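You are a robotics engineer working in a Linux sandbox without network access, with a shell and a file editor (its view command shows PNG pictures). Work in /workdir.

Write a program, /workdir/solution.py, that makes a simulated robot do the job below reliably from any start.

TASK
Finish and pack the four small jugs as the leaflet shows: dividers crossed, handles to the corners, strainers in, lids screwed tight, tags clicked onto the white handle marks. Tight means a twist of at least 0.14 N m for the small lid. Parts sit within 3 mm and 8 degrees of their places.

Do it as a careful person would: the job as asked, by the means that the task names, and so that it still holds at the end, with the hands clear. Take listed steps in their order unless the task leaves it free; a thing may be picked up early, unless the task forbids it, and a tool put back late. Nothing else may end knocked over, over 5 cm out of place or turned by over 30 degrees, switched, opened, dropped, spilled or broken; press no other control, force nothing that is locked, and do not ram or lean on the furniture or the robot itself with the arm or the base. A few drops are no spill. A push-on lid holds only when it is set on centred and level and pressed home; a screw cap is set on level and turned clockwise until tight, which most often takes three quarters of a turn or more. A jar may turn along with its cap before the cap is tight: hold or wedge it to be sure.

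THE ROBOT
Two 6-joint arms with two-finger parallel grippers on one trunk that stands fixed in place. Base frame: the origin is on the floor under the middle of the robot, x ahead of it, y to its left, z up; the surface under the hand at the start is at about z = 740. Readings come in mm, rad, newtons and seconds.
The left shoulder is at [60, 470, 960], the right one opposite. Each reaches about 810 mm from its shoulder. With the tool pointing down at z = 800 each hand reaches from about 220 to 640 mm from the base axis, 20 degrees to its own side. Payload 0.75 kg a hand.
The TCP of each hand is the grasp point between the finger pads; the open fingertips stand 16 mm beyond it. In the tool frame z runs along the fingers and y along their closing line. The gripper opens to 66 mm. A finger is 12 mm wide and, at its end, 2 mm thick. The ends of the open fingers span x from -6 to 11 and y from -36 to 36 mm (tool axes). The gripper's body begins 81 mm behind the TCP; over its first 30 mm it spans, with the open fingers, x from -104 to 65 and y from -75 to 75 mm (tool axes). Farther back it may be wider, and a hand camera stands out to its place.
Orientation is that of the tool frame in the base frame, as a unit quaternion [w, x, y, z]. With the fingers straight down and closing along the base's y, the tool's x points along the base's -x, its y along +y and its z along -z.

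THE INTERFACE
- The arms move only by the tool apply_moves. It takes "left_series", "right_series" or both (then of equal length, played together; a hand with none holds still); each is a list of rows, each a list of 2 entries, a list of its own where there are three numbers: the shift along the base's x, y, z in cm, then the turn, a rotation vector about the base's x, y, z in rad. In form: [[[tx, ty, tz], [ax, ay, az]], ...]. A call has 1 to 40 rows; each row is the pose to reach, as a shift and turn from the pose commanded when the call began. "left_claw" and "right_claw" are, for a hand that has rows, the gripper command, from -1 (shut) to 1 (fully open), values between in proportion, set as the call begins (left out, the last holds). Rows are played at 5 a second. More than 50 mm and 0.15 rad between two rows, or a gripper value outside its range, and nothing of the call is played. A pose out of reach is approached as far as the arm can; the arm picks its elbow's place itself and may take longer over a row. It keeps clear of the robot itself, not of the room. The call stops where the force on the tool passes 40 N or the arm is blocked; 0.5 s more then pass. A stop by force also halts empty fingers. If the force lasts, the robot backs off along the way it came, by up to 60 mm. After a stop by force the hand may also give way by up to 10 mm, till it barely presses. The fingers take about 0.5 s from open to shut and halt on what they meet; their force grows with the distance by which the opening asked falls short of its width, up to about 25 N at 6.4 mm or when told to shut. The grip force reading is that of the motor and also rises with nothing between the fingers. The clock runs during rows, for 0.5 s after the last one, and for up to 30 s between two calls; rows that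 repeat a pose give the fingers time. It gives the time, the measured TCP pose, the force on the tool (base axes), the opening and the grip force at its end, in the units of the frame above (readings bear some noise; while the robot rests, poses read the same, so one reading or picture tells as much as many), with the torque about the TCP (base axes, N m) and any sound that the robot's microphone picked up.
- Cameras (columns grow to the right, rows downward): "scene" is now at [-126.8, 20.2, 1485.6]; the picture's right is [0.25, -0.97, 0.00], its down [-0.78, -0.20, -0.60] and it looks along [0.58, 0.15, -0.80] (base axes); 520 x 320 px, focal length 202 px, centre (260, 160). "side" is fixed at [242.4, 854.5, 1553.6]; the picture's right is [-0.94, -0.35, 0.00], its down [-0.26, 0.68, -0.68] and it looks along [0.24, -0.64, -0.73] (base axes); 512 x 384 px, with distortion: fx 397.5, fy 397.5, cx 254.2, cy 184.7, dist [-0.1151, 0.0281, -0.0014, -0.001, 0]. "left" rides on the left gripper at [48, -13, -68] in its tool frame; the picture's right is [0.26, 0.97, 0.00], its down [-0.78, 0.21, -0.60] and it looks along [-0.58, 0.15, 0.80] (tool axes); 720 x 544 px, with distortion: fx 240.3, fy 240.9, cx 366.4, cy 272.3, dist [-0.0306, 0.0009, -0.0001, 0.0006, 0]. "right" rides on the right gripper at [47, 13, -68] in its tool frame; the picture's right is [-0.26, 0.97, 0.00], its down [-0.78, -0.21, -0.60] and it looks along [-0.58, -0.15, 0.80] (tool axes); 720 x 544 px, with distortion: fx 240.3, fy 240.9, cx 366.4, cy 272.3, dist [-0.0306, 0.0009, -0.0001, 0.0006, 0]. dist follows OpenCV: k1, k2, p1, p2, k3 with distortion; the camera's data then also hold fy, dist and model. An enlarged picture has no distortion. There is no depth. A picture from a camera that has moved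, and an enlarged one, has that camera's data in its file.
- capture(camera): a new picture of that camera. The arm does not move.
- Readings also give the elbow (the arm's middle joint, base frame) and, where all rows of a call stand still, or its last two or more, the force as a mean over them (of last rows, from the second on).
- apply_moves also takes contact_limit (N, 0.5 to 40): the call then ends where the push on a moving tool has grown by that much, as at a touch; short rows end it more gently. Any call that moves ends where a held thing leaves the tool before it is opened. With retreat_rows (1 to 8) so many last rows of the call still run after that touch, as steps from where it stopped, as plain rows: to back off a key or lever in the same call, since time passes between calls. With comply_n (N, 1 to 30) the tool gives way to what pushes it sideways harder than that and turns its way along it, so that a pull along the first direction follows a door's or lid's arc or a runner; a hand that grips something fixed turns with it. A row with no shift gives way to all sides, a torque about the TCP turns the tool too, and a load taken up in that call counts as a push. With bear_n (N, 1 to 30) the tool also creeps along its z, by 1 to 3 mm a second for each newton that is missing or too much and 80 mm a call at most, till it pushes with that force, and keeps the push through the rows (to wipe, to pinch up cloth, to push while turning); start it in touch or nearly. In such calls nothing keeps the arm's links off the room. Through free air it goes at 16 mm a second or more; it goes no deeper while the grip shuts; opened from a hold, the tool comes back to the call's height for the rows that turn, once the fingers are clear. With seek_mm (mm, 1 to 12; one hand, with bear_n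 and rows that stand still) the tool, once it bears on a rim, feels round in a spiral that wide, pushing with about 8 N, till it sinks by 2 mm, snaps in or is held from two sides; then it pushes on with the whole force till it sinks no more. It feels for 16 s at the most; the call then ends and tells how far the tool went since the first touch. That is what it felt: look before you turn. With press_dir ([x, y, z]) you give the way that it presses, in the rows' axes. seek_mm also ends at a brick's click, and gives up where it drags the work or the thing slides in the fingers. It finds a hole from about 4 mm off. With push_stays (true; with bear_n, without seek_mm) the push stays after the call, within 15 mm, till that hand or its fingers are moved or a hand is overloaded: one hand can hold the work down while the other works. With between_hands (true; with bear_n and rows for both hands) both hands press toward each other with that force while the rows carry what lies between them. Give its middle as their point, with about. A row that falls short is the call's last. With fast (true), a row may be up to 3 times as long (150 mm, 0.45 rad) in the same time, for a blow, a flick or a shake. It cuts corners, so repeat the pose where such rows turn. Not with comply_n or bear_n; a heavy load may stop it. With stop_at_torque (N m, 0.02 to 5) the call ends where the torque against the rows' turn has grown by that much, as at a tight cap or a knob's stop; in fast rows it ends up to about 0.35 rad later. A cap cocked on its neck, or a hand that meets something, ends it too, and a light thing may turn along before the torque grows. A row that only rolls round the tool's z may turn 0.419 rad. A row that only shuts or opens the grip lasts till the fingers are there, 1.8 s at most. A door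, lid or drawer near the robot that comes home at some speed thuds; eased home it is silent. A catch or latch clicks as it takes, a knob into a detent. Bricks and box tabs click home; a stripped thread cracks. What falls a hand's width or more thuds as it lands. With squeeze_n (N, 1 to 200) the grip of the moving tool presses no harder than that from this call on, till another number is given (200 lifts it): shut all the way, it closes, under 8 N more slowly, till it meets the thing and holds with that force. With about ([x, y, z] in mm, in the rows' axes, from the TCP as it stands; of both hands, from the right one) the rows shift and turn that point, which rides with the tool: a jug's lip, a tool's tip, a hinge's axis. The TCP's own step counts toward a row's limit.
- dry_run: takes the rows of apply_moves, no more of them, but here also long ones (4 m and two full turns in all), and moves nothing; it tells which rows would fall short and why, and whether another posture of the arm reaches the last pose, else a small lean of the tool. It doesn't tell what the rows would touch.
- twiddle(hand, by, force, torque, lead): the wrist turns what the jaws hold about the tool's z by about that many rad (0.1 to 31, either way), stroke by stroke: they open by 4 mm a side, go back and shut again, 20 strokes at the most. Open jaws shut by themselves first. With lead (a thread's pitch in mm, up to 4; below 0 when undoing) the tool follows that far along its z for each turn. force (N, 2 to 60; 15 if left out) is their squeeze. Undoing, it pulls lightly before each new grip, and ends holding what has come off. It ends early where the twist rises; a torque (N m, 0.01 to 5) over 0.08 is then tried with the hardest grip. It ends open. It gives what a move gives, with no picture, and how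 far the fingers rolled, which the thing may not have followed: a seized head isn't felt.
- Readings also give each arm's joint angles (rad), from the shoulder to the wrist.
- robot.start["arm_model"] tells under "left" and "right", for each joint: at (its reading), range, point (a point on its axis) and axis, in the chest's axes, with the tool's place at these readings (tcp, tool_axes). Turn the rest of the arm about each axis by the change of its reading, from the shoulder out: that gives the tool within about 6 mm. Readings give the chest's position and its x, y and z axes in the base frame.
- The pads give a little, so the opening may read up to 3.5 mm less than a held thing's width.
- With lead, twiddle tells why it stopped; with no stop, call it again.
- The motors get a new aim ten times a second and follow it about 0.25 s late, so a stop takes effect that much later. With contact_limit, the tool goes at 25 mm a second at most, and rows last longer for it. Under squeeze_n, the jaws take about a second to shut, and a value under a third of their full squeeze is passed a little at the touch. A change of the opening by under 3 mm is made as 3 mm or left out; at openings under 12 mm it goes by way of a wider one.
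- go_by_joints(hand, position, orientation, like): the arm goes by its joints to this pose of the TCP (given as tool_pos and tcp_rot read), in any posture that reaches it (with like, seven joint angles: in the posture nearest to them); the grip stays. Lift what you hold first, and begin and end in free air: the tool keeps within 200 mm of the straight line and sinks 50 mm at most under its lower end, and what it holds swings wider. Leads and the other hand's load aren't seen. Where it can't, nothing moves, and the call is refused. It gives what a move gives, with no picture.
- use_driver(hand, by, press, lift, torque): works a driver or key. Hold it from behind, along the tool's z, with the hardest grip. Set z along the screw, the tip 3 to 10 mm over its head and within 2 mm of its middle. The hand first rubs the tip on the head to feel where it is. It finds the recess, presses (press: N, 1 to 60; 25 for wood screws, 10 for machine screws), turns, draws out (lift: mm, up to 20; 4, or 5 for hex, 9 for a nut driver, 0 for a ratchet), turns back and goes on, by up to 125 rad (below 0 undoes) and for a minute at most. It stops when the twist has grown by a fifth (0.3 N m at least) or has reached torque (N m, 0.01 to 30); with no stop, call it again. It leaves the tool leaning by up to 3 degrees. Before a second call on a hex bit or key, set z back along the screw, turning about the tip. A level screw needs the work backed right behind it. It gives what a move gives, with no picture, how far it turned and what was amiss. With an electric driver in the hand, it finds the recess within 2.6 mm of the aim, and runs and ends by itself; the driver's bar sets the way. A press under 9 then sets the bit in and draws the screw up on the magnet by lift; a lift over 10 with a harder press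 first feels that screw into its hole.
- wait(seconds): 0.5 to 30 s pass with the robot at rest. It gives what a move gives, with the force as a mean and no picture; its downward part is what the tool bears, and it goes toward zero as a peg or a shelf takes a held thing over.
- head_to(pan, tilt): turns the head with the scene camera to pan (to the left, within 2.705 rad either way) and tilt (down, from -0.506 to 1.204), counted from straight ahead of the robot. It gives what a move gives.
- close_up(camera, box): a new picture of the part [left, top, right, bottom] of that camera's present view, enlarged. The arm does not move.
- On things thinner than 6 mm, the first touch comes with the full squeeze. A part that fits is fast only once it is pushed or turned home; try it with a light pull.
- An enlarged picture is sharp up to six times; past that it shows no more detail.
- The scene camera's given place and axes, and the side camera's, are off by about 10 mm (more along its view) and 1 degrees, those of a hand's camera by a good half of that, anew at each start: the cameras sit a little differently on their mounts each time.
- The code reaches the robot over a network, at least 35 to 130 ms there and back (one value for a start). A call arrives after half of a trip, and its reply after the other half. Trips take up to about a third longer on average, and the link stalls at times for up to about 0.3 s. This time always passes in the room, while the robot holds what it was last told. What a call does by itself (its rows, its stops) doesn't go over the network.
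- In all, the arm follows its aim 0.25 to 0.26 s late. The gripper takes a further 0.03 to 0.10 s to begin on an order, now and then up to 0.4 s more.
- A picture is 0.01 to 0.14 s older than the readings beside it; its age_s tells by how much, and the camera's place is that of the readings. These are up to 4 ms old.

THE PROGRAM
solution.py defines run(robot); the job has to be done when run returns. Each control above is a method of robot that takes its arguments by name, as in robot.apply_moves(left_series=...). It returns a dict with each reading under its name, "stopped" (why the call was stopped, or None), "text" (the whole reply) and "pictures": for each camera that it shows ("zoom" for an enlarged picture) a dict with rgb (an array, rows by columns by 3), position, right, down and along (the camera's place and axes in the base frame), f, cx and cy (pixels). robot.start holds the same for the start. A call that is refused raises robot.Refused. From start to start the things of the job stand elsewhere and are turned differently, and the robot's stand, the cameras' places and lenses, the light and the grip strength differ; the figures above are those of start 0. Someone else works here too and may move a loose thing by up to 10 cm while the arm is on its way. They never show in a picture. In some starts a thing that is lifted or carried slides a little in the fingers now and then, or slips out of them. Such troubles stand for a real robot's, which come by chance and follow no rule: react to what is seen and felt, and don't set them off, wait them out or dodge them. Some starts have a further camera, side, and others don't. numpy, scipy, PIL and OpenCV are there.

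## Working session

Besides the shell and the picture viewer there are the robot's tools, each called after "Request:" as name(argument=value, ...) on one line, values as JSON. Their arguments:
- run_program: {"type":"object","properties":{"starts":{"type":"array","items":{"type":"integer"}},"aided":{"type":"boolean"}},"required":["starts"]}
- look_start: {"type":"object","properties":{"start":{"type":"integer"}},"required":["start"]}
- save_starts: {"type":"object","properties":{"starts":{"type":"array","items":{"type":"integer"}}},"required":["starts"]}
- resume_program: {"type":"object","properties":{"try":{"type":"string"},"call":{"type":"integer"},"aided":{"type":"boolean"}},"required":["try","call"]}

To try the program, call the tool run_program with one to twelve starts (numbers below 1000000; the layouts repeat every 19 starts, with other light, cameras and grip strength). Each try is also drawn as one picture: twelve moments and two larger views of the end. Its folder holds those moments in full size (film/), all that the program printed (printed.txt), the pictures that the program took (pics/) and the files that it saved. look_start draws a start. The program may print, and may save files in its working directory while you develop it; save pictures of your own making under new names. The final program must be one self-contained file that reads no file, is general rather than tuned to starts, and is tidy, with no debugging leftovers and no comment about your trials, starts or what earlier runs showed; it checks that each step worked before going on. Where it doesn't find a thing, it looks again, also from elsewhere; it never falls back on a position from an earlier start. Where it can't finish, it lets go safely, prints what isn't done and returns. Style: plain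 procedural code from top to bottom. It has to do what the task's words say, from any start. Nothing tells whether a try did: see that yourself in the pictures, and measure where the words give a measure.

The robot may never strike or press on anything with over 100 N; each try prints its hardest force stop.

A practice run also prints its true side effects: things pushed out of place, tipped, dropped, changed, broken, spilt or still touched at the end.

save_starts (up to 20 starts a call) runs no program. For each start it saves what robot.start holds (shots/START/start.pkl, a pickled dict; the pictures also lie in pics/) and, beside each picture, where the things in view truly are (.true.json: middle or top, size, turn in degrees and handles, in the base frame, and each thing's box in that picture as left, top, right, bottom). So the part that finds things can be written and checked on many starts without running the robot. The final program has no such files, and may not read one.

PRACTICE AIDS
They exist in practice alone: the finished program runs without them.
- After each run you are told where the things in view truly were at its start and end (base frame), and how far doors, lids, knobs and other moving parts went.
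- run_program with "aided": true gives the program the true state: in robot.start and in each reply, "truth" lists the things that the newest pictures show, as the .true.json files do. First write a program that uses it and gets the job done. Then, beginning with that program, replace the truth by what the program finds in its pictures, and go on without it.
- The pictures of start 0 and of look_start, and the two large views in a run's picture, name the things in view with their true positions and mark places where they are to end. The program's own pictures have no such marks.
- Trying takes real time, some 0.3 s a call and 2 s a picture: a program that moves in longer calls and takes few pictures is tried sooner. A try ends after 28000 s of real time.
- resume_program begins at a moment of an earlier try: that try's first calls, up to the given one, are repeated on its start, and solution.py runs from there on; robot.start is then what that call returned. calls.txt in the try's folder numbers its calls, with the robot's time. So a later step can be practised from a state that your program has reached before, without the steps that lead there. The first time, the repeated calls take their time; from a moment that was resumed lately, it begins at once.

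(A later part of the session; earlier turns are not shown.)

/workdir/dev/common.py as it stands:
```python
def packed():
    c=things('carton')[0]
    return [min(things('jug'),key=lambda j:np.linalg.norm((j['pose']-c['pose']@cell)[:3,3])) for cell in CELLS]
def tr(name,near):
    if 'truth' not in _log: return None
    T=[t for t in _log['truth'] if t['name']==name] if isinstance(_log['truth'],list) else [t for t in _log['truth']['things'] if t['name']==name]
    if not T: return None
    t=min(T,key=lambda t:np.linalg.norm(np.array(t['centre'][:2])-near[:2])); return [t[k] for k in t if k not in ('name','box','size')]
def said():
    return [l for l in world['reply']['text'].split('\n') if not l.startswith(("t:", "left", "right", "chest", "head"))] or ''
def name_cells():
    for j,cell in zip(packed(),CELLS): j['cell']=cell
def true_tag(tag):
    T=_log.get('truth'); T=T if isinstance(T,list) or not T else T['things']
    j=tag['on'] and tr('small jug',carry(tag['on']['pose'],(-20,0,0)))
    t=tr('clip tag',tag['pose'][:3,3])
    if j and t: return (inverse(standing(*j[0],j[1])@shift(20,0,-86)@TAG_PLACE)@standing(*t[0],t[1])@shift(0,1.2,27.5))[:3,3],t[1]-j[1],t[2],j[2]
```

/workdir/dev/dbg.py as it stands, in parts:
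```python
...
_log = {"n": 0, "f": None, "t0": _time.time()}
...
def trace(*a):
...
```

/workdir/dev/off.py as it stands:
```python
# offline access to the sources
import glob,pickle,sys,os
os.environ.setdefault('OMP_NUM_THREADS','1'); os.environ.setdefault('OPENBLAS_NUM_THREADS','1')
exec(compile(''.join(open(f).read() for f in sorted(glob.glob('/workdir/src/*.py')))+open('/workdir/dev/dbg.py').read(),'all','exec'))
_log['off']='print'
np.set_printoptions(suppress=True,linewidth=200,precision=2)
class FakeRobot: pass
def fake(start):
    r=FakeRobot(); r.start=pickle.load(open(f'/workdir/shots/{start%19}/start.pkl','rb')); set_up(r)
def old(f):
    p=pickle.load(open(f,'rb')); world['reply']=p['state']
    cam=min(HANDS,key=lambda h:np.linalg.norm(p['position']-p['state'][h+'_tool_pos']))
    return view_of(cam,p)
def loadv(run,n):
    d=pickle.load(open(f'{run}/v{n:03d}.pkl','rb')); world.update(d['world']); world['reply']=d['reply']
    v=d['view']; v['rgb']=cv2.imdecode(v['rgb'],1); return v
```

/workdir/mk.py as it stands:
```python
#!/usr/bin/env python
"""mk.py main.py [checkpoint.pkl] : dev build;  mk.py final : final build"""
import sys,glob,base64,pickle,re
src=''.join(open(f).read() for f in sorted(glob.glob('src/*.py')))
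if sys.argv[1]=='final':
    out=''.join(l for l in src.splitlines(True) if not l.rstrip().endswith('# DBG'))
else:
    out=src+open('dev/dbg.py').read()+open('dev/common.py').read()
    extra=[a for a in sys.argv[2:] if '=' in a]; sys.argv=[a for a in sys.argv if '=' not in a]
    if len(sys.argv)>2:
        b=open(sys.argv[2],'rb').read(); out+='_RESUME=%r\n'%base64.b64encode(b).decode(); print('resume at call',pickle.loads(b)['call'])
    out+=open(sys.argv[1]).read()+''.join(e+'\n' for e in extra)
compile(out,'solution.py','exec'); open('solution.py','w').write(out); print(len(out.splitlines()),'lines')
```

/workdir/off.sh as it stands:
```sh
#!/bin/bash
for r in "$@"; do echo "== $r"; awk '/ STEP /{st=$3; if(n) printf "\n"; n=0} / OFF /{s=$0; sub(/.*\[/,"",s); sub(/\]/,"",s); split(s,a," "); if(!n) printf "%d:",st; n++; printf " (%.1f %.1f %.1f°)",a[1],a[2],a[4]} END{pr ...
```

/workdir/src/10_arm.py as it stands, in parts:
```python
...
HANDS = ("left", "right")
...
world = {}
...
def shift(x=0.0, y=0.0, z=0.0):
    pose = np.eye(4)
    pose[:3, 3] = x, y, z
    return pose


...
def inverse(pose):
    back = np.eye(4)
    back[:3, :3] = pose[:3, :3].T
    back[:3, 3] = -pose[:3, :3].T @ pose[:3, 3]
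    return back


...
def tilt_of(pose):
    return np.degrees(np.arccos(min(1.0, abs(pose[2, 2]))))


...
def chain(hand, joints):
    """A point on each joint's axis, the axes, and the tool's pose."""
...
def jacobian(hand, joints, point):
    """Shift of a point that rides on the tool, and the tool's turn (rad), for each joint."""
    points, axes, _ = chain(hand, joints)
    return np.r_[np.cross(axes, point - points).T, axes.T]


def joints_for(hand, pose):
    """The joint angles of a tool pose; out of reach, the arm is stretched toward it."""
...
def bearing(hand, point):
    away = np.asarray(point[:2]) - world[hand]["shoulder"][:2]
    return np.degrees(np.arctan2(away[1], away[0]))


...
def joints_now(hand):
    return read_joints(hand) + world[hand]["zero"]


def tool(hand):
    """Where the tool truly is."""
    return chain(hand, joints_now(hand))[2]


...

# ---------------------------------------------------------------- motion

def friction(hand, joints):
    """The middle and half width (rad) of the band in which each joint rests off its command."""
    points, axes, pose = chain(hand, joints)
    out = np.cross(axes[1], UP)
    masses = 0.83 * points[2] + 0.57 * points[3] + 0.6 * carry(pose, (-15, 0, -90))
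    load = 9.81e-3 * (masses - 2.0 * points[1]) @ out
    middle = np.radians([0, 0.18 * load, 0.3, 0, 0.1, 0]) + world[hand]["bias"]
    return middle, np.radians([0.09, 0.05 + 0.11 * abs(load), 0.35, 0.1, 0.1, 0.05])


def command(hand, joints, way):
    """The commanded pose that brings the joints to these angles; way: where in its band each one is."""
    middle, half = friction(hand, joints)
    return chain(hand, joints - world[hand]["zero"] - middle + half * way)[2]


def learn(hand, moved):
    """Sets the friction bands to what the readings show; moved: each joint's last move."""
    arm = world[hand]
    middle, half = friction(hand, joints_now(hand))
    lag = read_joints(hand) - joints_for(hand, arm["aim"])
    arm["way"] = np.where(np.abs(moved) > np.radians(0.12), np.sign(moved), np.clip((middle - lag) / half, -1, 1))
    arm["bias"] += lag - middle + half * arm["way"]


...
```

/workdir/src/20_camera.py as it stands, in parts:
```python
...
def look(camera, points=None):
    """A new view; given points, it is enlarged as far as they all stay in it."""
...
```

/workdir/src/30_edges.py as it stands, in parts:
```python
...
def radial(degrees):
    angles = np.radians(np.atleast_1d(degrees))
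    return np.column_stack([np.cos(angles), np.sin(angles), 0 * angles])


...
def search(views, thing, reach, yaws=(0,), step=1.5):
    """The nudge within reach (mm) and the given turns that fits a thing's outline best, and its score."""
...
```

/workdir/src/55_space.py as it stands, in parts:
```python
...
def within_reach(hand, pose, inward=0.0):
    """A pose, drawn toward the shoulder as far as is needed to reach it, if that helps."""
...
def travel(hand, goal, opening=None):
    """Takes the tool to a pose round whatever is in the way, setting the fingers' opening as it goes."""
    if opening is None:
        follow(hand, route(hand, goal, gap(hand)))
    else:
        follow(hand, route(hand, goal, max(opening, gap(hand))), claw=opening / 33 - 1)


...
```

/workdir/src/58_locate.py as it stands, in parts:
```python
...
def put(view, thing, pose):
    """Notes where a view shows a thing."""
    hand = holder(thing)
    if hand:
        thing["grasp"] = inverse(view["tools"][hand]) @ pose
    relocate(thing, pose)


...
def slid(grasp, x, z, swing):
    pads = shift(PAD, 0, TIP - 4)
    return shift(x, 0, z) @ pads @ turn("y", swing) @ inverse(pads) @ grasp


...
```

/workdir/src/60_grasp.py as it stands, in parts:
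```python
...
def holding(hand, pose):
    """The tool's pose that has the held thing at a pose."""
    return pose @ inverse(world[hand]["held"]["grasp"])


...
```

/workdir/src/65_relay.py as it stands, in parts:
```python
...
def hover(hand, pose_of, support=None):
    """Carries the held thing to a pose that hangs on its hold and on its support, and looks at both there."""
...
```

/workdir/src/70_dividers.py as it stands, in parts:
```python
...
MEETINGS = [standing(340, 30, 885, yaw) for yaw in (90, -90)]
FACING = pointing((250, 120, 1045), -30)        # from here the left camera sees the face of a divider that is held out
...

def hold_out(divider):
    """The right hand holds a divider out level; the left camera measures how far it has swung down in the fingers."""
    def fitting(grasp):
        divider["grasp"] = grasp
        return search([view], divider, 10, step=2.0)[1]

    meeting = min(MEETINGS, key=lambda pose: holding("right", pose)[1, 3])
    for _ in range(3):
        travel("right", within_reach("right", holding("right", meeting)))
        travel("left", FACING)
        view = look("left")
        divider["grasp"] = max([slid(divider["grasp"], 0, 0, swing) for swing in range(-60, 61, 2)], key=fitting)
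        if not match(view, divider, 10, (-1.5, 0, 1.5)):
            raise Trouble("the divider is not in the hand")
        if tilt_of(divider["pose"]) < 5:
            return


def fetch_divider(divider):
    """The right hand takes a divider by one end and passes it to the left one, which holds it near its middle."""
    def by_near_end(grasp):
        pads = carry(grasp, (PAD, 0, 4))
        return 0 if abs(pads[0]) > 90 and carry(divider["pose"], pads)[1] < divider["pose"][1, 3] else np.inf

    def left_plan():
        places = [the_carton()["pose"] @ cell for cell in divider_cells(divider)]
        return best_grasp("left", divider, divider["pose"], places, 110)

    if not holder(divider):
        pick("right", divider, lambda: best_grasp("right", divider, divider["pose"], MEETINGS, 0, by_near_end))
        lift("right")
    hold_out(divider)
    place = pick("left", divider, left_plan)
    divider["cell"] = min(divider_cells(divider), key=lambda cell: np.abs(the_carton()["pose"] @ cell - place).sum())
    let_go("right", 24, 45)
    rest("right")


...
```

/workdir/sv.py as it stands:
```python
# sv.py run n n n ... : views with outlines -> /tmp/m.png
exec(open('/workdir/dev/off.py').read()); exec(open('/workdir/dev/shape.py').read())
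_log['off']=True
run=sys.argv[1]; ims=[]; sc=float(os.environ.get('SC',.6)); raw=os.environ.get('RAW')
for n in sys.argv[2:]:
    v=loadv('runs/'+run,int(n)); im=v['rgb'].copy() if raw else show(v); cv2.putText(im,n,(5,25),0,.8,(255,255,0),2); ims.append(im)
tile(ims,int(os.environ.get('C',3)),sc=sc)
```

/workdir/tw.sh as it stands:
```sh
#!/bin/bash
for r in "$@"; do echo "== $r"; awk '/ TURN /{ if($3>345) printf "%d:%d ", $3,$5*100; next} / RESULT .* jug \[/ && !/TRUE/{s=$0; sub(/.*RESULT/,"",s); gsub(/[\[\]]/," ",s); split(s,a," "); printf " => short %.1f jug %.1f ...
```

```bash
cd /workdir && for r in 57 63; do echo == $r; grep -n -B7 -A3 "TROUBLE" runs/069_start$r/log.txt | grep -v " servo \| fit \| search " | cut -c1-250 | head -34; done
```

```text
== 57
2351-1362.7 hold tag pose [448.45  -6.57 854.27] 90.53 tilt 12.91 found 0.91
2352-1362.7 view 196 right
2354-1362.7 match rail [456.01 -96.23 808.91] -90.66 0.01 by [ 0.54  3.77 -0.    0.01 -0.   -0.01] found 0.96 0.96
2355-1362.7 route right 3 0 0 0.00 [1, 25]
2356-1365.7 play right 4 {} at [481.37 -25.15 884.61] lag [  2.7   -1.59 -19.05  -2.2    0.74  -0.49] F [6.0, 7.0, 1.6] M [-0.13, 0.07, 0.0] gap 0.00 25.10 ['stopped in row 4 (right hand): the held thing left the tool; the commanded pose is now the m
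2357:1365.7 TROUBLE the right arm was stopped: stopped in row 4 (right hand): the held thing left the tool; the commanded pose is now the measured one
2358-1367.7 play left 2 {} at [ 261.45  522.46 1081.1 ] lag [-2.52 -0.47  0.34 -0.8   0.26 -0.19] F [-1.1, -1.2, -2.9] M [-0.07, 0.02, -0.03] gap 34.20 0.00 
2359-1370.3 play right 4 {'right_claw': np.float64(-0.2727272727272727)} at [479.77 -26.93 884.56] lag [-1.6  -1.8  -0.2  -0.47  0.35 -0.1 ] F [-6.4, -7.1, -1.5] M [0.15, -0.05, -0.01] gap 24.10 0.00 
2360-1372.1 play right 6 {} at [480.31 -25.51 945.36] lag [ -1.22  -0.71 -15.72  -1.48   1.19   0.06] F [0.2, -0.4, -3.9] M [0.07, -0.13, 0.03] gap 24.10 0.00 
--
2499-1396.0 match tag [420.95  54.5  808.  ] 87.40 0.00 by [0. 0. 0. 0. 0. 0.] found 0.00 0.13
2500:1396.0 TROUBLE a tag is not to be found
2501-1399.2 play left 2 {} at [ 262.34  522.58 1082.9 ] lag [-2.51 -0.61  0.5  -0.77  0.25 -0.17] F [-1.5, -1.0, -1.5] M [-0.03, -0.05, 0.02] gap 34.20 0.00 
2502-1401.2 play right 2 {} at [ 443.12  -59.53 1011.25] lag [ 0.85  1.42  6.2  -2.23  1.39 -0.44] F [-0.7, 0.3, 1.1] M [-0.2, 0.09, -0.02] gap 24.10 0.10 
2503-1401.2 view 216 right
--
2650-1422.6 match tag [384.95  68.5  808.  ] 87.40 0.00 by [0. 0. 0. 0. 0. 0.] found 0.00 0.05
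2651:1422.6 TROUBLE a tag is not to be found
2652-1422.6 STOPPED Traceback (most recent call last):
2653-  File "solution.py", line 2402, in run
2654-    attempt(*step); world['step']=k+1; checkpoint('s%02d'%(k+1))
== 63
621-318.3 play left 5 {} at [372.64 607.7  923.36] lag [-4.76 -2.45 -7.57 -0.88  1.13  0.28] F [0.0, 0.4, -7.7] M [0.03, -0.18, 0.04] gap 60.40 27.40 
622-318.3 view 55 left
625-318.3 hold jug pose [369.18 605.67 766.8 ] 35.61 tilt 0.32 found 0.86
626-318.3 route left 50 0 180 0.00 [26, 28]
627-321.7 play left 40 {} at [372.48 607.51 978.24] lag [-109.74  269.91 -126.25   -0.56    4.88  137.76] F [0.7, 0.5, 1.5] M [0.02, 0.14, -0.05] gap 0.00 19.90 ['stopped in row 7 (left hand): the held thing left the tool; the commanded pose is now t
628:321.7 TROUBLE the left arm was stopped: stopped in row 7 (left hand): the held thing left the tool; the commanded pose is now the measured one
629-324.2 play left 4 {'left_claw': np.float64(-0.2727272727272727)} at [372.41 607.57 977.97] lag [-0.1   0.   -0.1  -0.04  0.11  0.11] F [1.4, 0.7, 0.3] M [0.0, 0.12, -0.01] gap 24.00 0.00 
630-326.4 play left 8 {} at [ 373.24  607.7  1040.35] lag [ 0.23 -0.08 -8.85 -0.53  0.96 -0.13] F [0.3, 0.5, -4.4] M [0.19, -0.12, 0.02] gap 24.00 0.00 
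631-328.4 play right 2 {} at [ 250.   -442.39 1022.77] lag [ 0.03  0.63  5.54  0.94 -0.04  0.3 ] F [6.4, 1.3, 2.3] M [-0.02, -0.13, -0.02] gap 65.80 0.10 
--
2262-1288.6 OFF jug [-0.74  0.86 -0.07] 0.31
2263-1288.6 checkpoint s17 call 882
2264-1288.6 STEP 17 tag 1 real 1084 cpu 153 MB 469
2265-1288.6 PLAN tag [463.   -13.32 808.07] 6.71
2266-1288.6 PICK left tag 6.71 [-6.6   0.    4.59] lean 16.00 yaw -0.00
2267-1288.6 route left 29 0 100 0.00 [30, 23]
2268-1295.9 play left 30 {'left_claw': 0.030303030303030276} at [444.32  15.87 973.96] lag [-16.54  21.    99.04   2.6    2.02   0.15] F [-5.8, 6.1, -0.7] M [-0.17, -0.07, -0.03] gap 34.00 0.00 
2269:1295.9 TROUBLE the left arm was stopped: it fell short
2270-1297.9 play left 2 {} at [438.11  21.77 984.33] lag [ -0.18  -0.38 -15.41   1.29   0.78   0.11] F [15.4, -14.5, 3.9] M [0.21, 0.05, -0.02] gap 34.00 0.00 
2271-1299.9 play right 2 {} at [ 252.6  -440.38 1029.75] lag [-1.78 -1.07  1.88  0.7   0.73  0.06] F [1.7, -0.1, -3.5] M [-0.04, -0.2, -0.01] gap 66.00 0.00 
2272-1299.9 PLAN tag [463.   -13.32 808.07] 6.71
```

```bash
cd /workdir && sed -n 2300,2356p runs/069_start57/log.txt | grep -v " servo \| fit \| search " | cut -c1-200; SC=0.62 python sv.py 069_start57 193 194 195 196 197 198
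```

```text
1326.9 play left 2 {} at [353.89 128.11 919.65] lag [-1.88 -4.89 14.91 -0.74 -0.09 -0.93] F [-4.2, 2.1, 13.6] M [-0.24, -0.35, -0.12] gap 20.20 31.00 ['heard: snap']
1326.9 PUSH [-4.2  2.1 13.6] [-1.18 -0.95 -0.49] True
1328.2 play left 4 {} at [353.74 127.75 920.01] lag [-2.18  0.25 -0.38  0.97  1.61 -0.22] F [-2.4, 1.5, 1.9] M [-0.19, -0.16, -0.1] gap 20.20 30.90 
1328.2 HOME [-1.04 -1.11 -0.15]
1329.8 play left 4 {'left_claw': np.float64(0.030303030303030276)} at [353.93 128.14 919.86] lag [-1.98  0.55 -0.48  1.04  1.62  0.16] F [0.3, 0.0, 0.4] M [0.08, 0.1, 0.02] gap 34.20 0.10 
1332.0 play left 8 {} at [355.49 129.41 968.03] lag [ -2.08   3.06 -12.52   2.03   2.23   0.37] F [1.2, -1.1, -4.7] M [-0.09, -0.14, -0.02] gap 34.20 0.10 
1332.0 view 192 left
1332.0 match jug [396.33 167.14 747.45] 42.28 0.05 by [-1.53 -0.5   0.44 -0.01 -0.05  1.16] found 0.70 0.72
1332.0 RESULT jug [-1.81  0.51  0.58  0.    0.    0.63] TRUE None
1332.0 checkpoint s18 call 902
1332.0 STEP 18 tag 2 real 1117 cpu 149 MB 466
1332.0 PLAN tag [456.43 -70.76 810.15] 9.91
1332.0 route left 24 0 0 0.02 [20, 30]
1339.4 play left 25 {} at [ 260.75  522.31 1078.71] lag [-2.56 -0.73  0.03 -0.79  0.25 -0.22] F [0.0, -0.7, -3.4] M [0.1, -0.04, 0.0] gap 34.20 0.00 
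1339.4 PICK right tag 8.16 [-5.06  0.    5.41] lean 8.00 yaw -0.00
1339.4 route right 17 0 0 0.00 [30, 30]
1343.8 play right 18 {'right_claw': 0.030303030303030276} at [453.14 -63.62 879.12] lag [-3.27 -1.24 -5.14 -0.28  2.03 -0.34] F [-10.1, -12.3, -0.5] M [0.12, -0.05, -0.01] gap 33.90 0.00 
1343.8 view 193 right
1343.8 match tag [457.63 -69.22 812.52] -90.57 0.01 by [ 1.2   1.54  2.37 -0.01  0.01 -0.46] found 0.91 0.91
1345.4 play right 4 {} at [457.54 -64.82 846.24] lag [-2.64  0.05 -3.23 -0.17  2.15  0.19] F [5.2, 7.3, 1.2] M [-0.08, 0.17, 0.0] gap 33.90 0.10 
1345.4 view 194 right
1345.4 match tag [455.71 -71.17 811.41] -90.49 0.01 by [-1.92 -1.94 -1.11 -0.   -0.01  0.08] found 0.76 0.76
1346.7 play right 2 {} at [456.05 -68.22 833.48] lag [ -3.15  -3.1  -16.61  -1.36   2.85   0.13] F [8.8, 9.9, -2.6] M [0.02, 0.07, 0.03] gap 33.90 0.20 
1347.7 play right 2 {} at [456.37 -67.76 833.7 ] lag [ -2.33  -4.61 -16.18  -1.51   2.56  -0.12] F [0.6, 0.7, -3.6] M [0.12, -0.09, 0.04] gap 33.90 0.00 
1348.7 play right 2 {} at [456.66 -65.76 833.84] lag [ -1.65  -3.65 -15.81  -1.08   2.34  -0.23] F [13.2, 15.3, -2.3] M [-0.12, 0.02, -0.06] gap 33.90 0.00 
1350.2 play right 5 {} at [455.54 -66.34 826.1 ] lag [-0.32 -1.43  1.17  0.38  1.3  -0.24] F [-2.7, -4.2, 1.6] M [0.07, 0.06, -0.01] gap 33.90 0.10 
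1351.4 play right 3 {} at [454.9  -67.28 817.95] lag [-1.13 -2.47  2.17  0.05  1.53 -0.22] F [-1.0, -1.9, 2.0] M [-0.08, 0.16, -0.04] gap 33.90 0.00 
1351.4 AT tag [-0.85 -1.18  1.13 -0.3   0.18 -0.04]
1353.4 play right 4 {'squeeze_n': 14.0, 'right_claw': np.float64(-1.0)} at [455.29 -67.93 815.19] lag [-0.83 -3.17 -0.53 -0.19  1.61 -0.4 ] F [-0.7, -1.3, 0.7] M [0.01, 0.06, -0.02] gap 20.70 12.00 
1355.5 play right 8 {} at [458.16 -61.83 897.97] lag [-1.25  0.82 -1.18  0.04  1.89 -0.05] F [-10.7, -11.3, -1.6] M [0.15, -0.01, 0.08] gap 20.70 12.10 
1355.5 route right 27 0 0 0.00 [30, 25]
1361.1 play right 23 {} at [438.28 -20.68 864.08] lag [-9.88  1.46  0.07 -1.43  0.71  0.22] F [-14.0, -13.4, 2.1] M [-0.16, 0.38, 0.02] gap 21.00 12.30 
1362.7 play right 5 {} at [447.58 -10.5  861.06] lag [-16.7    8.73  -0.75  -1.13   0.87   1.49] F [-14.9, -13.6, 1.5] M [0.01, 0.33, 0.03] gap 21.60 15.20 
1362.7 view 195 right
1362.7 hold tag pose [448.45  -6.57 854.27] 90.53 tilt 12.91 found 0.91
1362.7 view 196 right
1362.7 match rail [456.01 -96.23 808.91] -90.66 0.01 by [ 0.54  3.77 -0.    0.01 -0.   -0.01] found 0.96 0.96
1362.7 route right 3 0 0 0.00 [1, 25]
1365.7 play right 4 {} at [481.37 -25.15 884.61] lag [  2.7   -1.59 -19.05  -2.2    0.74  -0.49] F [6.0, 7.0, 1.6] M [-0.13, 0.07, 0.0] gap 0.00 25.10 ['stopped in row 4 (right hand): the held thing l
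```

View /tmp/m.png

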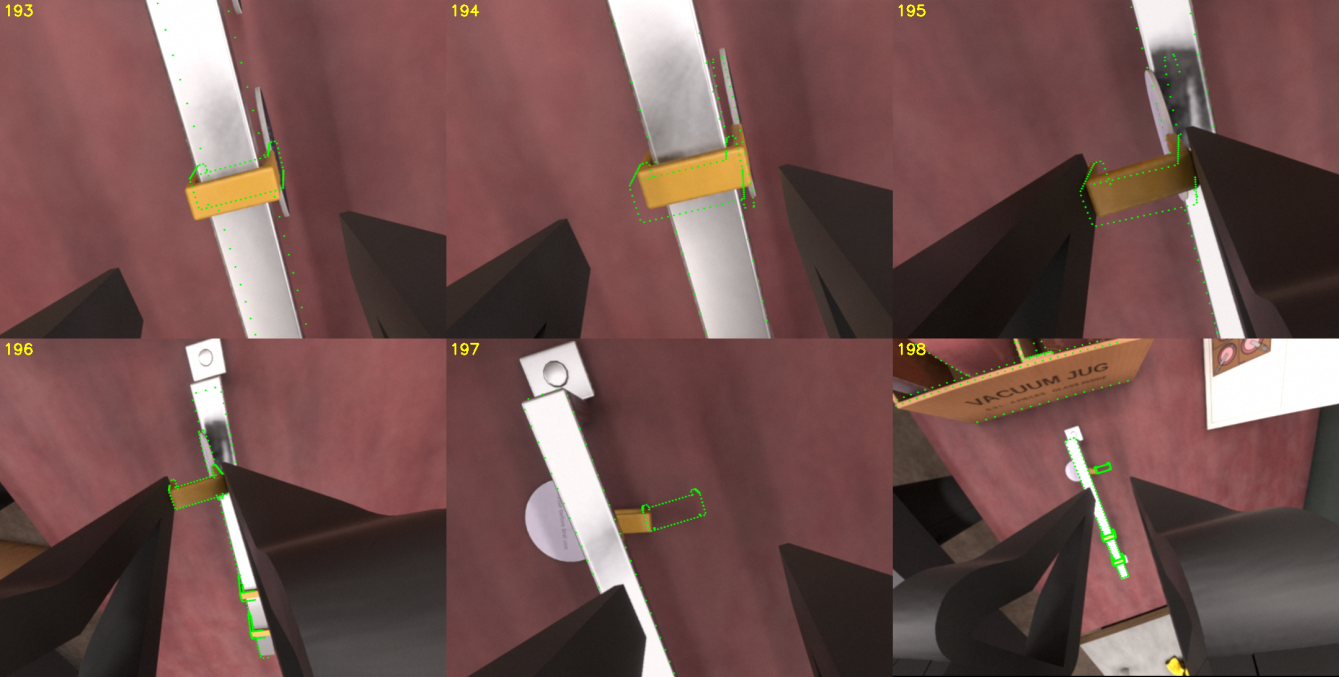

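```bash
cd /workdir && cat > dev/t_bias.py <<'E'
exec(open('/workdir/dev/off.py').read())
_log['off']=True
for run in sys.argv[1:]:
    rows={h:[] for h in HANDS}; last={h:None for h in HANDS}
    for f in sorted(glob.glob(run+'/v[0-9]*.pkl')):
        d=pickle.load(open(f,'rb')); world.update(d['world']); world['reply']=d['reply']; h=d['view']['camera']
        b=world[h]['bias']
        if last[h] is not None and np.allclose(b,last[h]): continue
        last[h]=b.copy(); j=joints_now(h); m,half=friction(h,j); J=jacobian(h,j,tool(h)[:3,3])
        rows[h].append(np.r_[np.degrees(b),np.degrees(half[1:3]),J[2]@b,world[h]['way'][1:3]])
    for h in HANDS:
        r=np.array(rows[h]); z=r[:,8]
        print(run[9:],h[0],len(r),'mean',r[:,:6].mean(0).round(2),'sd',r[:,:6].std(0).round(2),'half',r[:,6:8].mean(0).round(2),'z: mean %.1f sd %.1f min %.0f max %.0f'%(z.mean(),z.std(),z.min(),z.max()),'| b1 up/down %.2f %.2f'%(r[r[:,9]<-.9,1].mean(),r[r[:,9]>.9,1].mean()))
E
python dev/t_bias.py runs/069_start* runs/061_start4[1248]
```

```text
start57 l 117 mean [ 0.02 -0.34 -0.73 -0.05  0.87  0.02] sd [0.36 0.68 1.17 0.78 1.08 0.6 ] half [0.8  0.35] z: mean 6.3 sd 3.0 min -7 max 20 | b1 up/down -0.27 -0.45
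start57 r 43 mean [-0.07  0.54 -3.4   0.33  2.63 -0.12] sd [0.42 2.21 4.89 0.81 3.26 0.75] half [0.91 0.35] z: mean 11.2 sd 7.1 min 1 max 34 | b1 up/down 0.86 0.37
start58 l 142 mean [ 0.08  0.04 -1.36 -0.06  1.15  0.17] sd [0.35 0.74 1.33 0.78 1.05 0.62] half [0.82 0.35] z: mean 6.3 sd 2.9 min -15 max 17 | b1 up/down 0.06 0.03
start58 r 42 mean [-0.13 -0.59 -0.72  0.26  0.92 -0.23] sd [0.42 0.72 1.27 1.11 1.11 0.83] half [0.92 0.35] z: mean 8.8 sd 2.5 min 6 max 20 | b1 up/down -0.53 -0.65
start59 l 150 mean [ 0.03 -0.28 -0.87 -0.11  0.86  0.04] sd [0.37 0.66 1.12 0.89 1.1  0.65] half [0.82 0.35] z: mean 6.6 sd 2.8 min -6 max 21 | b1 up/down -0.22 -0.37
start59 r 42 mean [-0.07 -0.36 -0.87  0.09  0.92 -0.14] sd [0.4  0.82 1.47 1.04 1.27 0.69] half [0.92 0.35] z: mean 7.3 sd 2.6 min -3 max 14 | b1 up/down -0.28 -0.43
start60 l 141 mean [ 0.03 -0.4  -0.63 -0.18  0.8   0.02] sd [0.35 0.55 1.03 0.83 1.04 0.56] half [0.82 0.35] z: mean 6.6 sd 3.1 min -3 max 24 | b1 up/down -0.38 -0.41
start60 r 50 mean [ 0.04 -0.69 -0.44 -0.1   0.69  0.08] sd [0.39 0.61 1.12 1.14 1.08 0.9 ] half [0.92 0.35] z: mean 8.0 sd 1.2 min 6 max 13 | b1 up/down -0.44 -0.74
start61 l 39 mean [ 0.18 -0.56 -0.7  -0.46  0.4   0.43] sd [0.41 0.48 0.75 0.96 0.73 1.09] half [0.68 0.35] z: mean 7.0 sd 1.9 min 3 max 15 | b1 up/down -0.37 -0.68
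start61 r 11 mean [-0.12 -0.67 -0.79  0.27  1.13 -0.17] sd [0.41 0.84 1.48 0.93 1.45 0.58] half [0.83 0.35] z: mean 9.6 sd 1.8 min 8 max 14 | b1 up/down -0.06 -0.82
start62 l 148 mean [ 0.07 -0.33 -0.72 -0.22  1.08  0.18] sd [0.35 0.54 0.88 0.8  0.94 0.59] half [0.82 0.35] z: mean 6.4 sd 2.0 min -0 max 16 | b1 up/down -0.20 -0.44
start62 r 42 mean [ 0.06 -0.45 -0.84 -0.16  0.86  0.02] sd [0.42 0.73 1.22 1.01 1.09 0.83] half [0.92 0.35] z: mean 7.7 sd 2.1 min 0 max 15 | b1 up/down -0.10 -0.54
start63 l 147 mean [ 0.07 -0.03 -1.33 -0.09  1.24  0.05] sd [0.3  0.88 1.79 0.73 1.58 0.71] half [0.82 0.35] z: mean 6.6 sd 3.3 min -1 max 22 | b1 up/down 0.05 -0.07
start63 r 50 mean [ 0.05 -0.85 -0.21  0.02  0.63 -0.07] sd [0.38 0.62 1.06 1.07 1.09 0.8 ] half [0.92 0.35] z: mean 8.4 sd 1.4 min 5 max 13 | b1 up/down -0.55 -0.93
start64 l 144 mean [ 0.12 -0.21 -1.13 -0.22  1.16  0.13] sd [0.4  0.67 1.08 0.93 1.13 0.73] half [0.79 0.35] z: mean 7.5 sd 2.9 min -3 max 20 | b1 up/down -0.18 -0.32
start64 r 47 mean [ 0.06 -0.65 -0.64 -0.24  0.82  0.16] sd [0.39 0.61 1.04 1.07 1.05 0.81] half [0.92 0.35] z: mean 8.6 sd 1.2 min 6 max 13 | b1 up/down -0.46 -0.69
start41 l 147 mean [ 0.   -0.2  -1.29 -0.15  1.48 -0.03] sd [0.34 1.03 1.96 0.8  1.67 0.67] half [0.84 0.35] z: mean 8.0 sd 3.4 min -6 max 22 | b1 up/down -0.15 -0.24
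start41 r 52 mean [ 0.13 -0.55 -0.86 -0.19  0.95  0.35] sd [0.38 0.69 1.24 1.18 1.12 0.94] half [0.92 0.35] z: mean 8.9 sd 1.3 min 5 max 12 | b1 up/down -0.33 -0.65
start42 l 140 mean [-0.01 -0.12 -1.5  -0.06  1.68 -0.1 ] sd [0.41 0.7  1.15 0.99 1.17 0.82] half [0.81 0.35] z: mean 8.4 sd 2.7 min -3 max 21 | b1 up/down -0.02 -0.24
start42 r 51 mean [ 0.01 -0.66 -0.48 -0.13  0.75  0.17] sd [0.39 0.75 1.3  1.05 1.21 0.83] half [0.92 0.35] z: mean 7.9 sd 2.4 min -4 max 14 | b1 up/down -0.46 -0.71
start44 l 133 mean [ 0.02 -0.21 -0.85 -0.04  0.91  0.01] sd [0.3  0.59 1.09 0.76 1.   0.53] half [0.82 0.35] z: mean 6.1 sd 2.9 min -3 max 25 | b1 up/down -0.14 -0.32
start44 r 52 mean [ 0.02 -0.96  0.11 -0.06  0.43  0.11] sd [0.37 0.52 0.93 1.   1.   0.74] half [0.91 0.35] z: mean 7.9 sd 1.3 min 4 max 10 | b1 up/down -0.89 -0.98
start48 l 80 mean [-0.   -0.24 -1.48 -0.13  1.55  0.21] sd [0.41 0.67 1.57 0.96 1.45 0.71] half [0.81 0.35] z: mean 9.4 sd 5.4 min 2 max 41 | b1 up/down -0.05 -0.45
start48 r 18 mean [ 0.02 -0.54 -0.83  0.04  1.15  0.  ] sd [0.41 0.64 1.16 0.96 1.21 0.67] half [0.84 0.35] z: mean 8.8 sd 1.7 min 6 max 12 | b1 up/down -0.32 -0.72
```

```bash
cd /workdir && cat > dev/t_bias2.py <<'E'
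exec(open('/workdir/dev/off.py').read())
_log['off']=True
rows=[]
for run in sys.argv[1:]:
    last={h:None for h in HANDS}
    for f in sorted(glob.glob(run+'/v[0-9]*.pkl')):
        d=pickle.load(open(f,'rb')); world.update(d['world']); world['reply']=d['reply']; h=d['view']['camera']
        b=world[h]['bias']
        if last[h] is not None and np.allclose(b,last[h]): continue
        last[h]=b.copy(); j=joints_now(h); m,half=friction(h,j); J=jacobian(h,j,tool(h)[:3,3])
        out=radial(bearing(h,tool(h)[:3,3]))[0]
        rows.append(np.r_[h=='right',np.degrees(j[2]),np.degrees(b),out@J[:3],J[2],world[h]['way'][1:3],np.degrees(half[1]),bool(world[h]['held'])])
np.save('/tmp/bias.npy',rows)
E
python dev/t_bias2.py runs/069_start* runs/061_start* && python - <<'E'
import numpy as np
np.set_printoptions(precision=2,suppress=True,linewidth=200)
r=np.load('/tmp/bias.npy'); b=np.radians(r[:,2:8]); Jr=r[:,8:14]; Jz=r[:,14:20]; way=r[:,20:22]
for lo,hi in ((0,35),(35,45),(45,60),(60,80),(80,100),(100,170)):
    m=(r[:,1]>=lo)&(r[:,1]<hi); z=(Jz*b).sum(1)[m]; x=(Jr*b).sum(1)[m]
    print(lo,hi,m.sum(),'med',np.median(r[m,2:8],0),'z',np.percentile(z,[1,10,50,90,99]),'rad',np.percentile(x,[1,10,50,90,99]))
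for nm,m in (('up',way[:,0]<-.9),('down',way[:,0]>.9),('mid',abs(way[:,0])<.9)):
    z=(Jz*b).sum(1)[m]; print(nm,m.sum(),np.percentile(z,[1,10,50,90,99]))
E
```

```text
0 35 94 med [ 0.17  0.69 -3.25 -0.51  2.46  0.06] z [ 0.24  4.51  7.62 20.68 33.57] rad [-3.75 -1.89 -0.24  1.62  3.65]
35 45 313 med [ 0.22 -0.17 -1.15 -0.75  1.15  0.21] z [-2.73  4.31  7.74 11.92 19.94] rad [-3.04 -1.89 -0.01  1.54  2.75]
45 60 608 med [ 0.2  -0.39 -0.84 -0.7   0.95  0.3 ] z [-3.13  4.21  7.91 10.59 15.23] rad [-2.77 -1.68  0.06  1.32  2.41]
60 80 730 med [-0.07 -0.48 -0.65  0.18  0.75 -0.13] z [ 0.94  4.82  7.6   9.9  14.65] rad [-2.74 -1.48  0.12  1.67  2.83]
80 100 593 med [-0.01 -0.55 -0.52  0.1   0.63 -0.16] z [ 2.49  4.88  7.04  8.87 11.46] rad [-2.8  -1.54 -0.03  1.52  3.25]
100 170 301 med [ 0.3  -0.73 -0.41 -0.6   0.68  0.53] z [ 1.76  4.18  7.09  9.08 10.86] rad [-3.23 -1.77 -0.14  1.73  4.36]
up 996 [ 2.02  4.28  7.52 10.46 21.42]
down 1424 [ 0.45  5.06  7.45  9.44 11.54]
mid 219 [-6.15  0.95  7.49 13.32 19.43]
```

```bash
cd /workdir && sed -e "s|last\[h\]=b.copy(); j=|last[h]=b.copy(); A=world[h]['aim']; b=b+joints_for(h,A)-joints_for(h,shift(z=7.5)@A); j=|; s|/tmp/bias.npy|/tmp/bias2.npy|" dev/t_bias2.py > /tmp/t_b3.py && python /tmp/t_b3.py runs/069_start* runs/061_start* && python - <<'E'
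import numpy as np
np.set_printoptions(precision=2,suppress=True,linewidth=200)
r=np.load('/tmp/bias2.npy'); b=np.radians(r[:,2:8]); Jr=r[:,8:14]; Jz=r[:,14:20]; way=r[:,20:22]
for lo,hi in ((0,35),(35,45),(45,60),(60,80),(80,100),(100,170)):
    m=(r[:,1]>=lo)&(r[:,1]<hi); z=(Jz*b).sum(1)[m]; x=(Jr*b).sum(1)[m]
    print(lo,hi,m.sum(),'med',np.median(r[m,2:8],0),'sd',r[m,2:8].std(0),'z',np.percentile(z,[1,10,50,90,99]))
E
```

```text
0 35 94 med [ 0.17  0.33 -1.04 -0.5   0.57  0.19] sd [0.32 1.84 3.95 0.86 2.67 0.42] z [-7.25 -3.03  0.14 13.47 26.48]
35 45 313 med [ 0.22 -0.19  0.19 -0.76 -0.17  0.32] sd [0.33 0.83 1.65 0.97 1.32 0.52] z [-10.23  -3.19   0.24   4.4   12.53]
45 60 608 med [ 0.2  -0.23  0.26 -0.71 -0.27  0.35] sd [0.35 0.73 1.37 0.93 1.26 0.54] z [-10.64  -3.28   0.42   3.08   7.74]
60 80 730 med [-0.07 -0.25  0.45  0.17 -0.55 -0.08] sd [0.32 0.64 1.09 0.78 1.23 0.51] z [-6.56 -2.66  0.1   2.4   7.14]
80 100 593 med [-0.01 -0.23  0.48  0.11 -0.69 -0.13] sd [0.39 0.51 0.76 0.86 0.99 0.73] z [-4.97 -2.62 -0.45  1.38  3.95]
100 170 301 med [ 0.3  -0.25  0.43 -0.62 -0.71  0.52] sd [0.53 0.38 0.58 1.04 0.79 1.08] z [-5.63 -3.28 -0.39  1.59  3.37]
```

```bash
cd /workdir && python - <<'E'
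p='src/10_arm.py'; s=open(p).read()
s=s.replace('''# ---------------------------------------------------------------- motion

''','''# ---------------------------------------------------------------- motion

LIFT = shift(z=7.5)             # the motors aim this far above the commanded pose


''')
s=s.replace('middle = np.radians([0, 0.18 * load, 0.3, 0, 0.1, 0])','middle = np.radians([0, 0.18 * load - 0.23, 0.7, 0, -0.4, 0])')
s=s.replace('''    return chain(hand, joints - world[hand]["zero"] - middle + half * way)[2]''','''    return inverse(LIFT) @ chain(hand, joints - world[hand]["zero"] - middle + half * way)[2]''')
s=s.replace('''joints_for(hand, arm["aim"])
''','''joints_for(hand, LIFT @ arm["aim"])
''')
open(p,'w').write(s)

p='src/55_space.py'; s=open(p).read()
s=s.replace('''setting the fingers' opening as it goes."""
''','''setting the fingers' opening as it goes."""
    world[hand]["bias"] = np.zeros(6)
''')
open(p,'w').write(s)

p='src/70_dividers.py'; s=open(p).read()
a=s.index('def hold_out'); b=s.index('def fetch_divider')
s=s[:a]+'''def measure_swing(divider):
    """The left camera looks at a divider that the right hand holds by its face near one end, where it may swing down."""
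    def fitting(swing):
        divider["grasp"] = slid(grasp, 0, 0, swing)
        return search([view], divider, 10, step=2.0)[1] - 0.1 * (swing != 0)

    travel("left", FACING)
    view, grasp = look("left"), divider["grasp"]
    put(view, divider, view["tools"]["right"] @ slid(grasp, 0, 0, max(range(-60, 61, 2), key=fitting)))
    trace("SWING", float(tilt_of(divider["pose"])))  # DBG


'''+s[b:]
s=s.replace('''    hold_out(divider)
''','''    meeting = min(MEETINGS, key=lambda pose: holding("right", pose)[1, 3])
    if abs(divider["grasp"][1, 1]) > 0.7:
        travel("right", within_reach("right", holding("right", meeting)))
        measure_swing(divider)
    hover("right", lambda: meeting)
''')
open(p,'w').write(s)
E
grep -n "joints_for(hand, .*aim\|\"aim\"\]" src/*.py | cut -c1-170; sed -n 1,50p src/70_dividers.py
```

```text
src/10_arm.py:233:    lag = read_joints(hand) - joints_for(hand, LIFT @ arm["aim"])
src/10_arm.py:243:        step = between(arm["aim"], aim)
src/10_arm.py:248:    arm["aim"] = aims[-1]
src/10_arm.py:253:    stopped, lag = world["reply"]["stopped"], between(arm["aim"], read_pose(hand))
src/10_arm.py:257:        arm["aim"] = read_pose(hand)
src/10_arm.py:264:    last, rows = world[hand]["aim"], []
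src/10_arm.py:271:        far = [np.linalg.norm(between(world[hand]["aim"], row)[3:]) > 160 for row in rows[:40]]
src/10_arm.py:345:    stopped = drive(hand, line(arm["aim"], aim, 8) + [aim])
src/10_arm.py:374:    play(hand, [world[hand]["aim"]] * 4, claw=np.clip(opening / 33 - 1, -1, 1), **options)
src/60_grasp.py:86:    return drive(hand, line(world[hand]["aim"], aim, 8) + [aim])
src/60_grasp.py:95:        play(hand, [shift(z=-3) @ world[hand]["aim"]] * 2)
src/76_lids.py:16:    aim, count, before = shift(*aside) @ world["left"]["aim"], int(np.ceil(degrees / step)), wrist("left")


# ---------------------------------------------------------------- dividers

MEETINGS = [standing(340, 30, 885, yaw) for yaw in (90, -90)]
FACING = pointing((250, 120, 1045), -30)        # from here the left camera sees the face of a divider that is held out


def divider_cells(divider):
    first = -90 if divider["kind"] == "divider" else 0
    return [standing(0, 0, FLOOR, first + flip) for flip in (0, 180)]


def measure_swing(divider):
    """The left camera looks at a divider that the right hand holds by its face near one end, where it may swing down."""
    def fitting(swing):
        divider["grasp"] = slid(grasp, 0, 0, swing)
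        return search([view], divider, 10, step=2.0)[1] - 0.1 * (swing != 0)

    travel("left", FACING)
    view, grasp = look("left"), divider["grasp"]
    put(view, divider, view["tools"]["right"] @ slid(grasp, 0, 0, max(range(-60, 61, 2), key=fitting)))
    trace("SWING", float(tilt_of(divider["pose"])))  # DBG


def fetch_divider(divider):
    """The right hand takes a divider by one end and passes it to the left one, which holds it near its middle."""
    def by_near_end(grasp):
        pads = carry(grasp, (PAD, 0, 4))
        return 0 if abs(pads[0]) > 90 and carry(divider["pose"], pads)[1] < divider["pose"][1, 3] else np.inf

    def left_plan():
        places = [the_carton()["pose"] @ cell for cell in divider_cells(divider)]
        return best_grasp("left", divider, divider["pose"], places, 110)

    if not holder(divider):
        pick("right", divider, lambda: best_grasp("right", divider, divider["pose"], MEETINGS, 0, by_near_end))
        lift("right")
    meeting = min(MEETINGS, key=lambda pose: holding("right", pose)[1, 3])
    if abs(divider["grasp"][1, 1]) > 0.7:
        travel("right", within_reach("right", holding("right", meeting)))
        measure_swing(divider)
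    hover("right", lambda: meeting)
    place = pick("left", divider, left_plan)
    divider["cell"] = min(divider_cells(divider), key=lambda cell: np.abs(the_carton()["pose"] @ cell - place).sum())
    let_go("right", 24, 45)
    rest("right")


def watch_carton():
```

```bash
cd /workdir && python mk.py dev/full.py '_LIMIT=9000'; ./tw.sh 069_start58 069_start59 069_start60 069_start62 069_start63 069_start64 | grep -o "=>.*\|==.*" | tr '\n' ' '; ./off.sh 069_start58 069_start59 069_start60 069_start62 069_start63 069_start64
```

```text
2413 lines
== 069_start58 => short -0.2 jug -0.5 2.0 -5.1 => short 0.1 jug -4.2 -0.1 -6.2 => short 0.3 jug -0.1 0.9 -2.2 => short 0.2 jug -0.8 -2.8 -6.8 == 069_start59 => short -1.3 jug -1.0 3.1 -5.6 => short -0.1 jug -3.3 2.0 -6.7 => short -0.1 jug 0.5 3.3 -1.7 => short 0.7 jug -1.3 -3.4 -8.1 == 069_start60 => short 0.2 jug -1.1 6.4 -10.4 => short -0.0 jug -3.3 2.2 -6.2 => short 1.1 jug 0.6 2.7 -3.0 => short 0.7 jug -0.6 -0.6 -4.8 == 069_start62 => short -0.3 jug 0.1 10.9 -18.6 => short 1.4 jug -6.2 3.6 -7.7 => short 0.5 jug -1.1 3.0 -0.6 => short 1.7 jug -2.8 -0.7 -3.9 == 069_start63 => short -1.4 jug 0.8 2.9 -5.5 => short -0.7 jug 0.3 0.4 -3.6 => short 0.2 jug 0.9 2.2 -3.1 => short 0.6 jug -0.8 -3.0 -7.8 == 069_start64 => short -0.2 jug -2.5 3.4 -6.7 => short 1.2 jug -4.8 0.6 -7.6 => short 0.1 jug -1.3 1.6 0.1 => short 0.3 jug -1.5 -1.4 -5.5 == 069_start58
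2: (1.6 0.9 -0.4°)|3: (1.5 -0.1 0.3°)|5: (-0.4 -0.5 -0.1°)|6: (-0.9 0.1 -0.1°)|7: (0.2 0.3 -0.2°)|8: (-0.2 0.0 -0.1°)|13: (2.1 -1.2 -4.7°) (-0.7 0.3 -0.2°)|14: (2.9 -3.1 -6.2°) (0.3 -0.4 0.1°)|15: (0.8 0.7 -2.7°)|16: (1.3 -2.8 -6.8°) (0.1 -0.3 0.4°)|21: (0.0 1.7 -1.1°) (0.4 -1.1 -0.0°)|22: (0.5 -0.9 0.1°)|23: (0.6 0.5 -2.5°)|24: (0.8 -0.2 0.5°)|
== 069_start59
2: (0.6 0.6 0.1°)|3: (0.9 0.3 -0.3°)|5: (0.6 -1.2 -0.2°)|6: (-0.2 -1.1 -0.4°)|7: (0.1 -0.4 -0.1°)|8: (0.3 0.5 -0.3°)|13: (3.1 -1.5 -5.9°) (0.3 -1.9 0.9°)|14: (1.3 -3.8 -6.5°) (-0.7 -0.8 0.1°)|15: (2.8 2.2 -1.6°) (1.2 0.3 -0.2°)|16: (1.6 -3.8 -8.1°) (0.8 -0.9 0.5°)|21: (1.1 -1.5 -0.7°) (-0.8 -0.8 -0.1°)|22: (-1.9 -0.9 0.4°) (-0.2 0.7 -0.2°)|23: (1.1 0.5 0.0°)|24: (1.1 -0.7 0.1°)|
== 069_start60
2: (0.7 0.6 0.2°)|3: (0.2 0.8 0.0°)|5: (1.6 -0.7 -0.4°)|6: (-0.3 -0.2 0.1°)|7: (0.2 0.2 -0.2°)|8: (0.2 -0.4 -0.1°)|13: (5.6 -3.3 -9.9°) (-0.5 -0.9 -0.4°)|14: (1.0 -3.9 -6.2°) (-1.6 -1.3 -0.3°)|15: (2.5 0.9 -3.1°) (0.8 -0.3 -0.2°)|16: (0.1 -1.4 -4.7°)|21: (0.2 -0.0 -1.0°)|22: (-1.9 -2.2 -0.9°) (0.1 0.1 -0.0°)|23: (1.0 -0.4 0.2°)|24: (0.9 -1.6 -4.7°) (-0.1 -0.3 -0.8°)|
== 069_start62
2: (1.4 0.1 0.1°)|3: (-1.3 -0.9 -0.1°)|5: (-0.2 0.1 -0.5°)|6: (0.6 -1.1 -0.2°)|7: (1.0 0.6 -0.2°)|8: (0.3 0.6 -0.1°)|13: (8.2 -8.1 -18.4°) (0.6 0.5 -0.2°)|14: (1.9 -6.7 -7.8°) (0.1 -1.3 0.9°)|15: (1.3 2.7 -0.6°) (0.9 0.2 0.5°)|16: (-1.3 -2.2 -3.9°) (-1.0 -1.4 0.4°)|21: (1.1 0.8 -1.1°) (-0.5 -0.5 1.2°)|22: (-0.6 -1.2 1.3°) (-0.4 -1.0 -2.2°)|23: (0.6 -0.0 0.7°)|24: (-0.5 -0.8 0.5°)|
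== 069_start63
2: (0.5 0.0 -0.2°)|3: (-0.9 0.4 0.1°)|5: (0.3 0.2 -0.3°)|6: (1.0 -4.3 -0.2°) (-0.6 -0.7 -0.3°)|7: (-0.1 0.1 0.0°)|8: (0.6 -0.3 -0.1°)|13: (1.3 -2.2 -6.2°) (0.4 -0.6 0.3°)|14: (-0.1 -0.6 -3.7°)|15: (2.9 1.0 -3.0°) (0.1 0.0 -0.2°)|16: (1.8 -3.5 -7.8°) (-0.7 0.9 0.3°)|21: (1.8 -0.2 -1.4°) (0.3 -0.3 -0.0°)|22: (1.7 1.6 -2.1°) (-0.3 0.6 0.0°)|23: (0.1 0.7 0.1°)|24: (-0.7 1.0 -0.4°)|
== 069_start64
2: (0.3 -0.0 0.4°)|3: (0.3 0.7 -0.2°)|5: (0.9 -0.1 -0.0°)|6: (0.6 -1.0 -0.1°)|7: (-0.1 0.3 0.0°)|8: (0.5 0.1 0.0°)|13: (4.1 -0.7 -6.4°) (-0.3 -0.3 -0.1°)|14: (2.9 -3.9 -7.6°) (-0.9 -0.1 0.0°)|15: (0.6 2.8 0.0°) (0.9 -0.5 -0.2°)|16: (0.1 -2.3 -5.4°) (1.4 0.0 0.2°)|21: (1.5 0.9 -0.5°) (0.1 0.3 0.1°)|22: (-0.9 -0.2 -0.1°)|23: (0.8 -0.5 -0.5°)|24: (1.3 -0.1 0.6°)|
```

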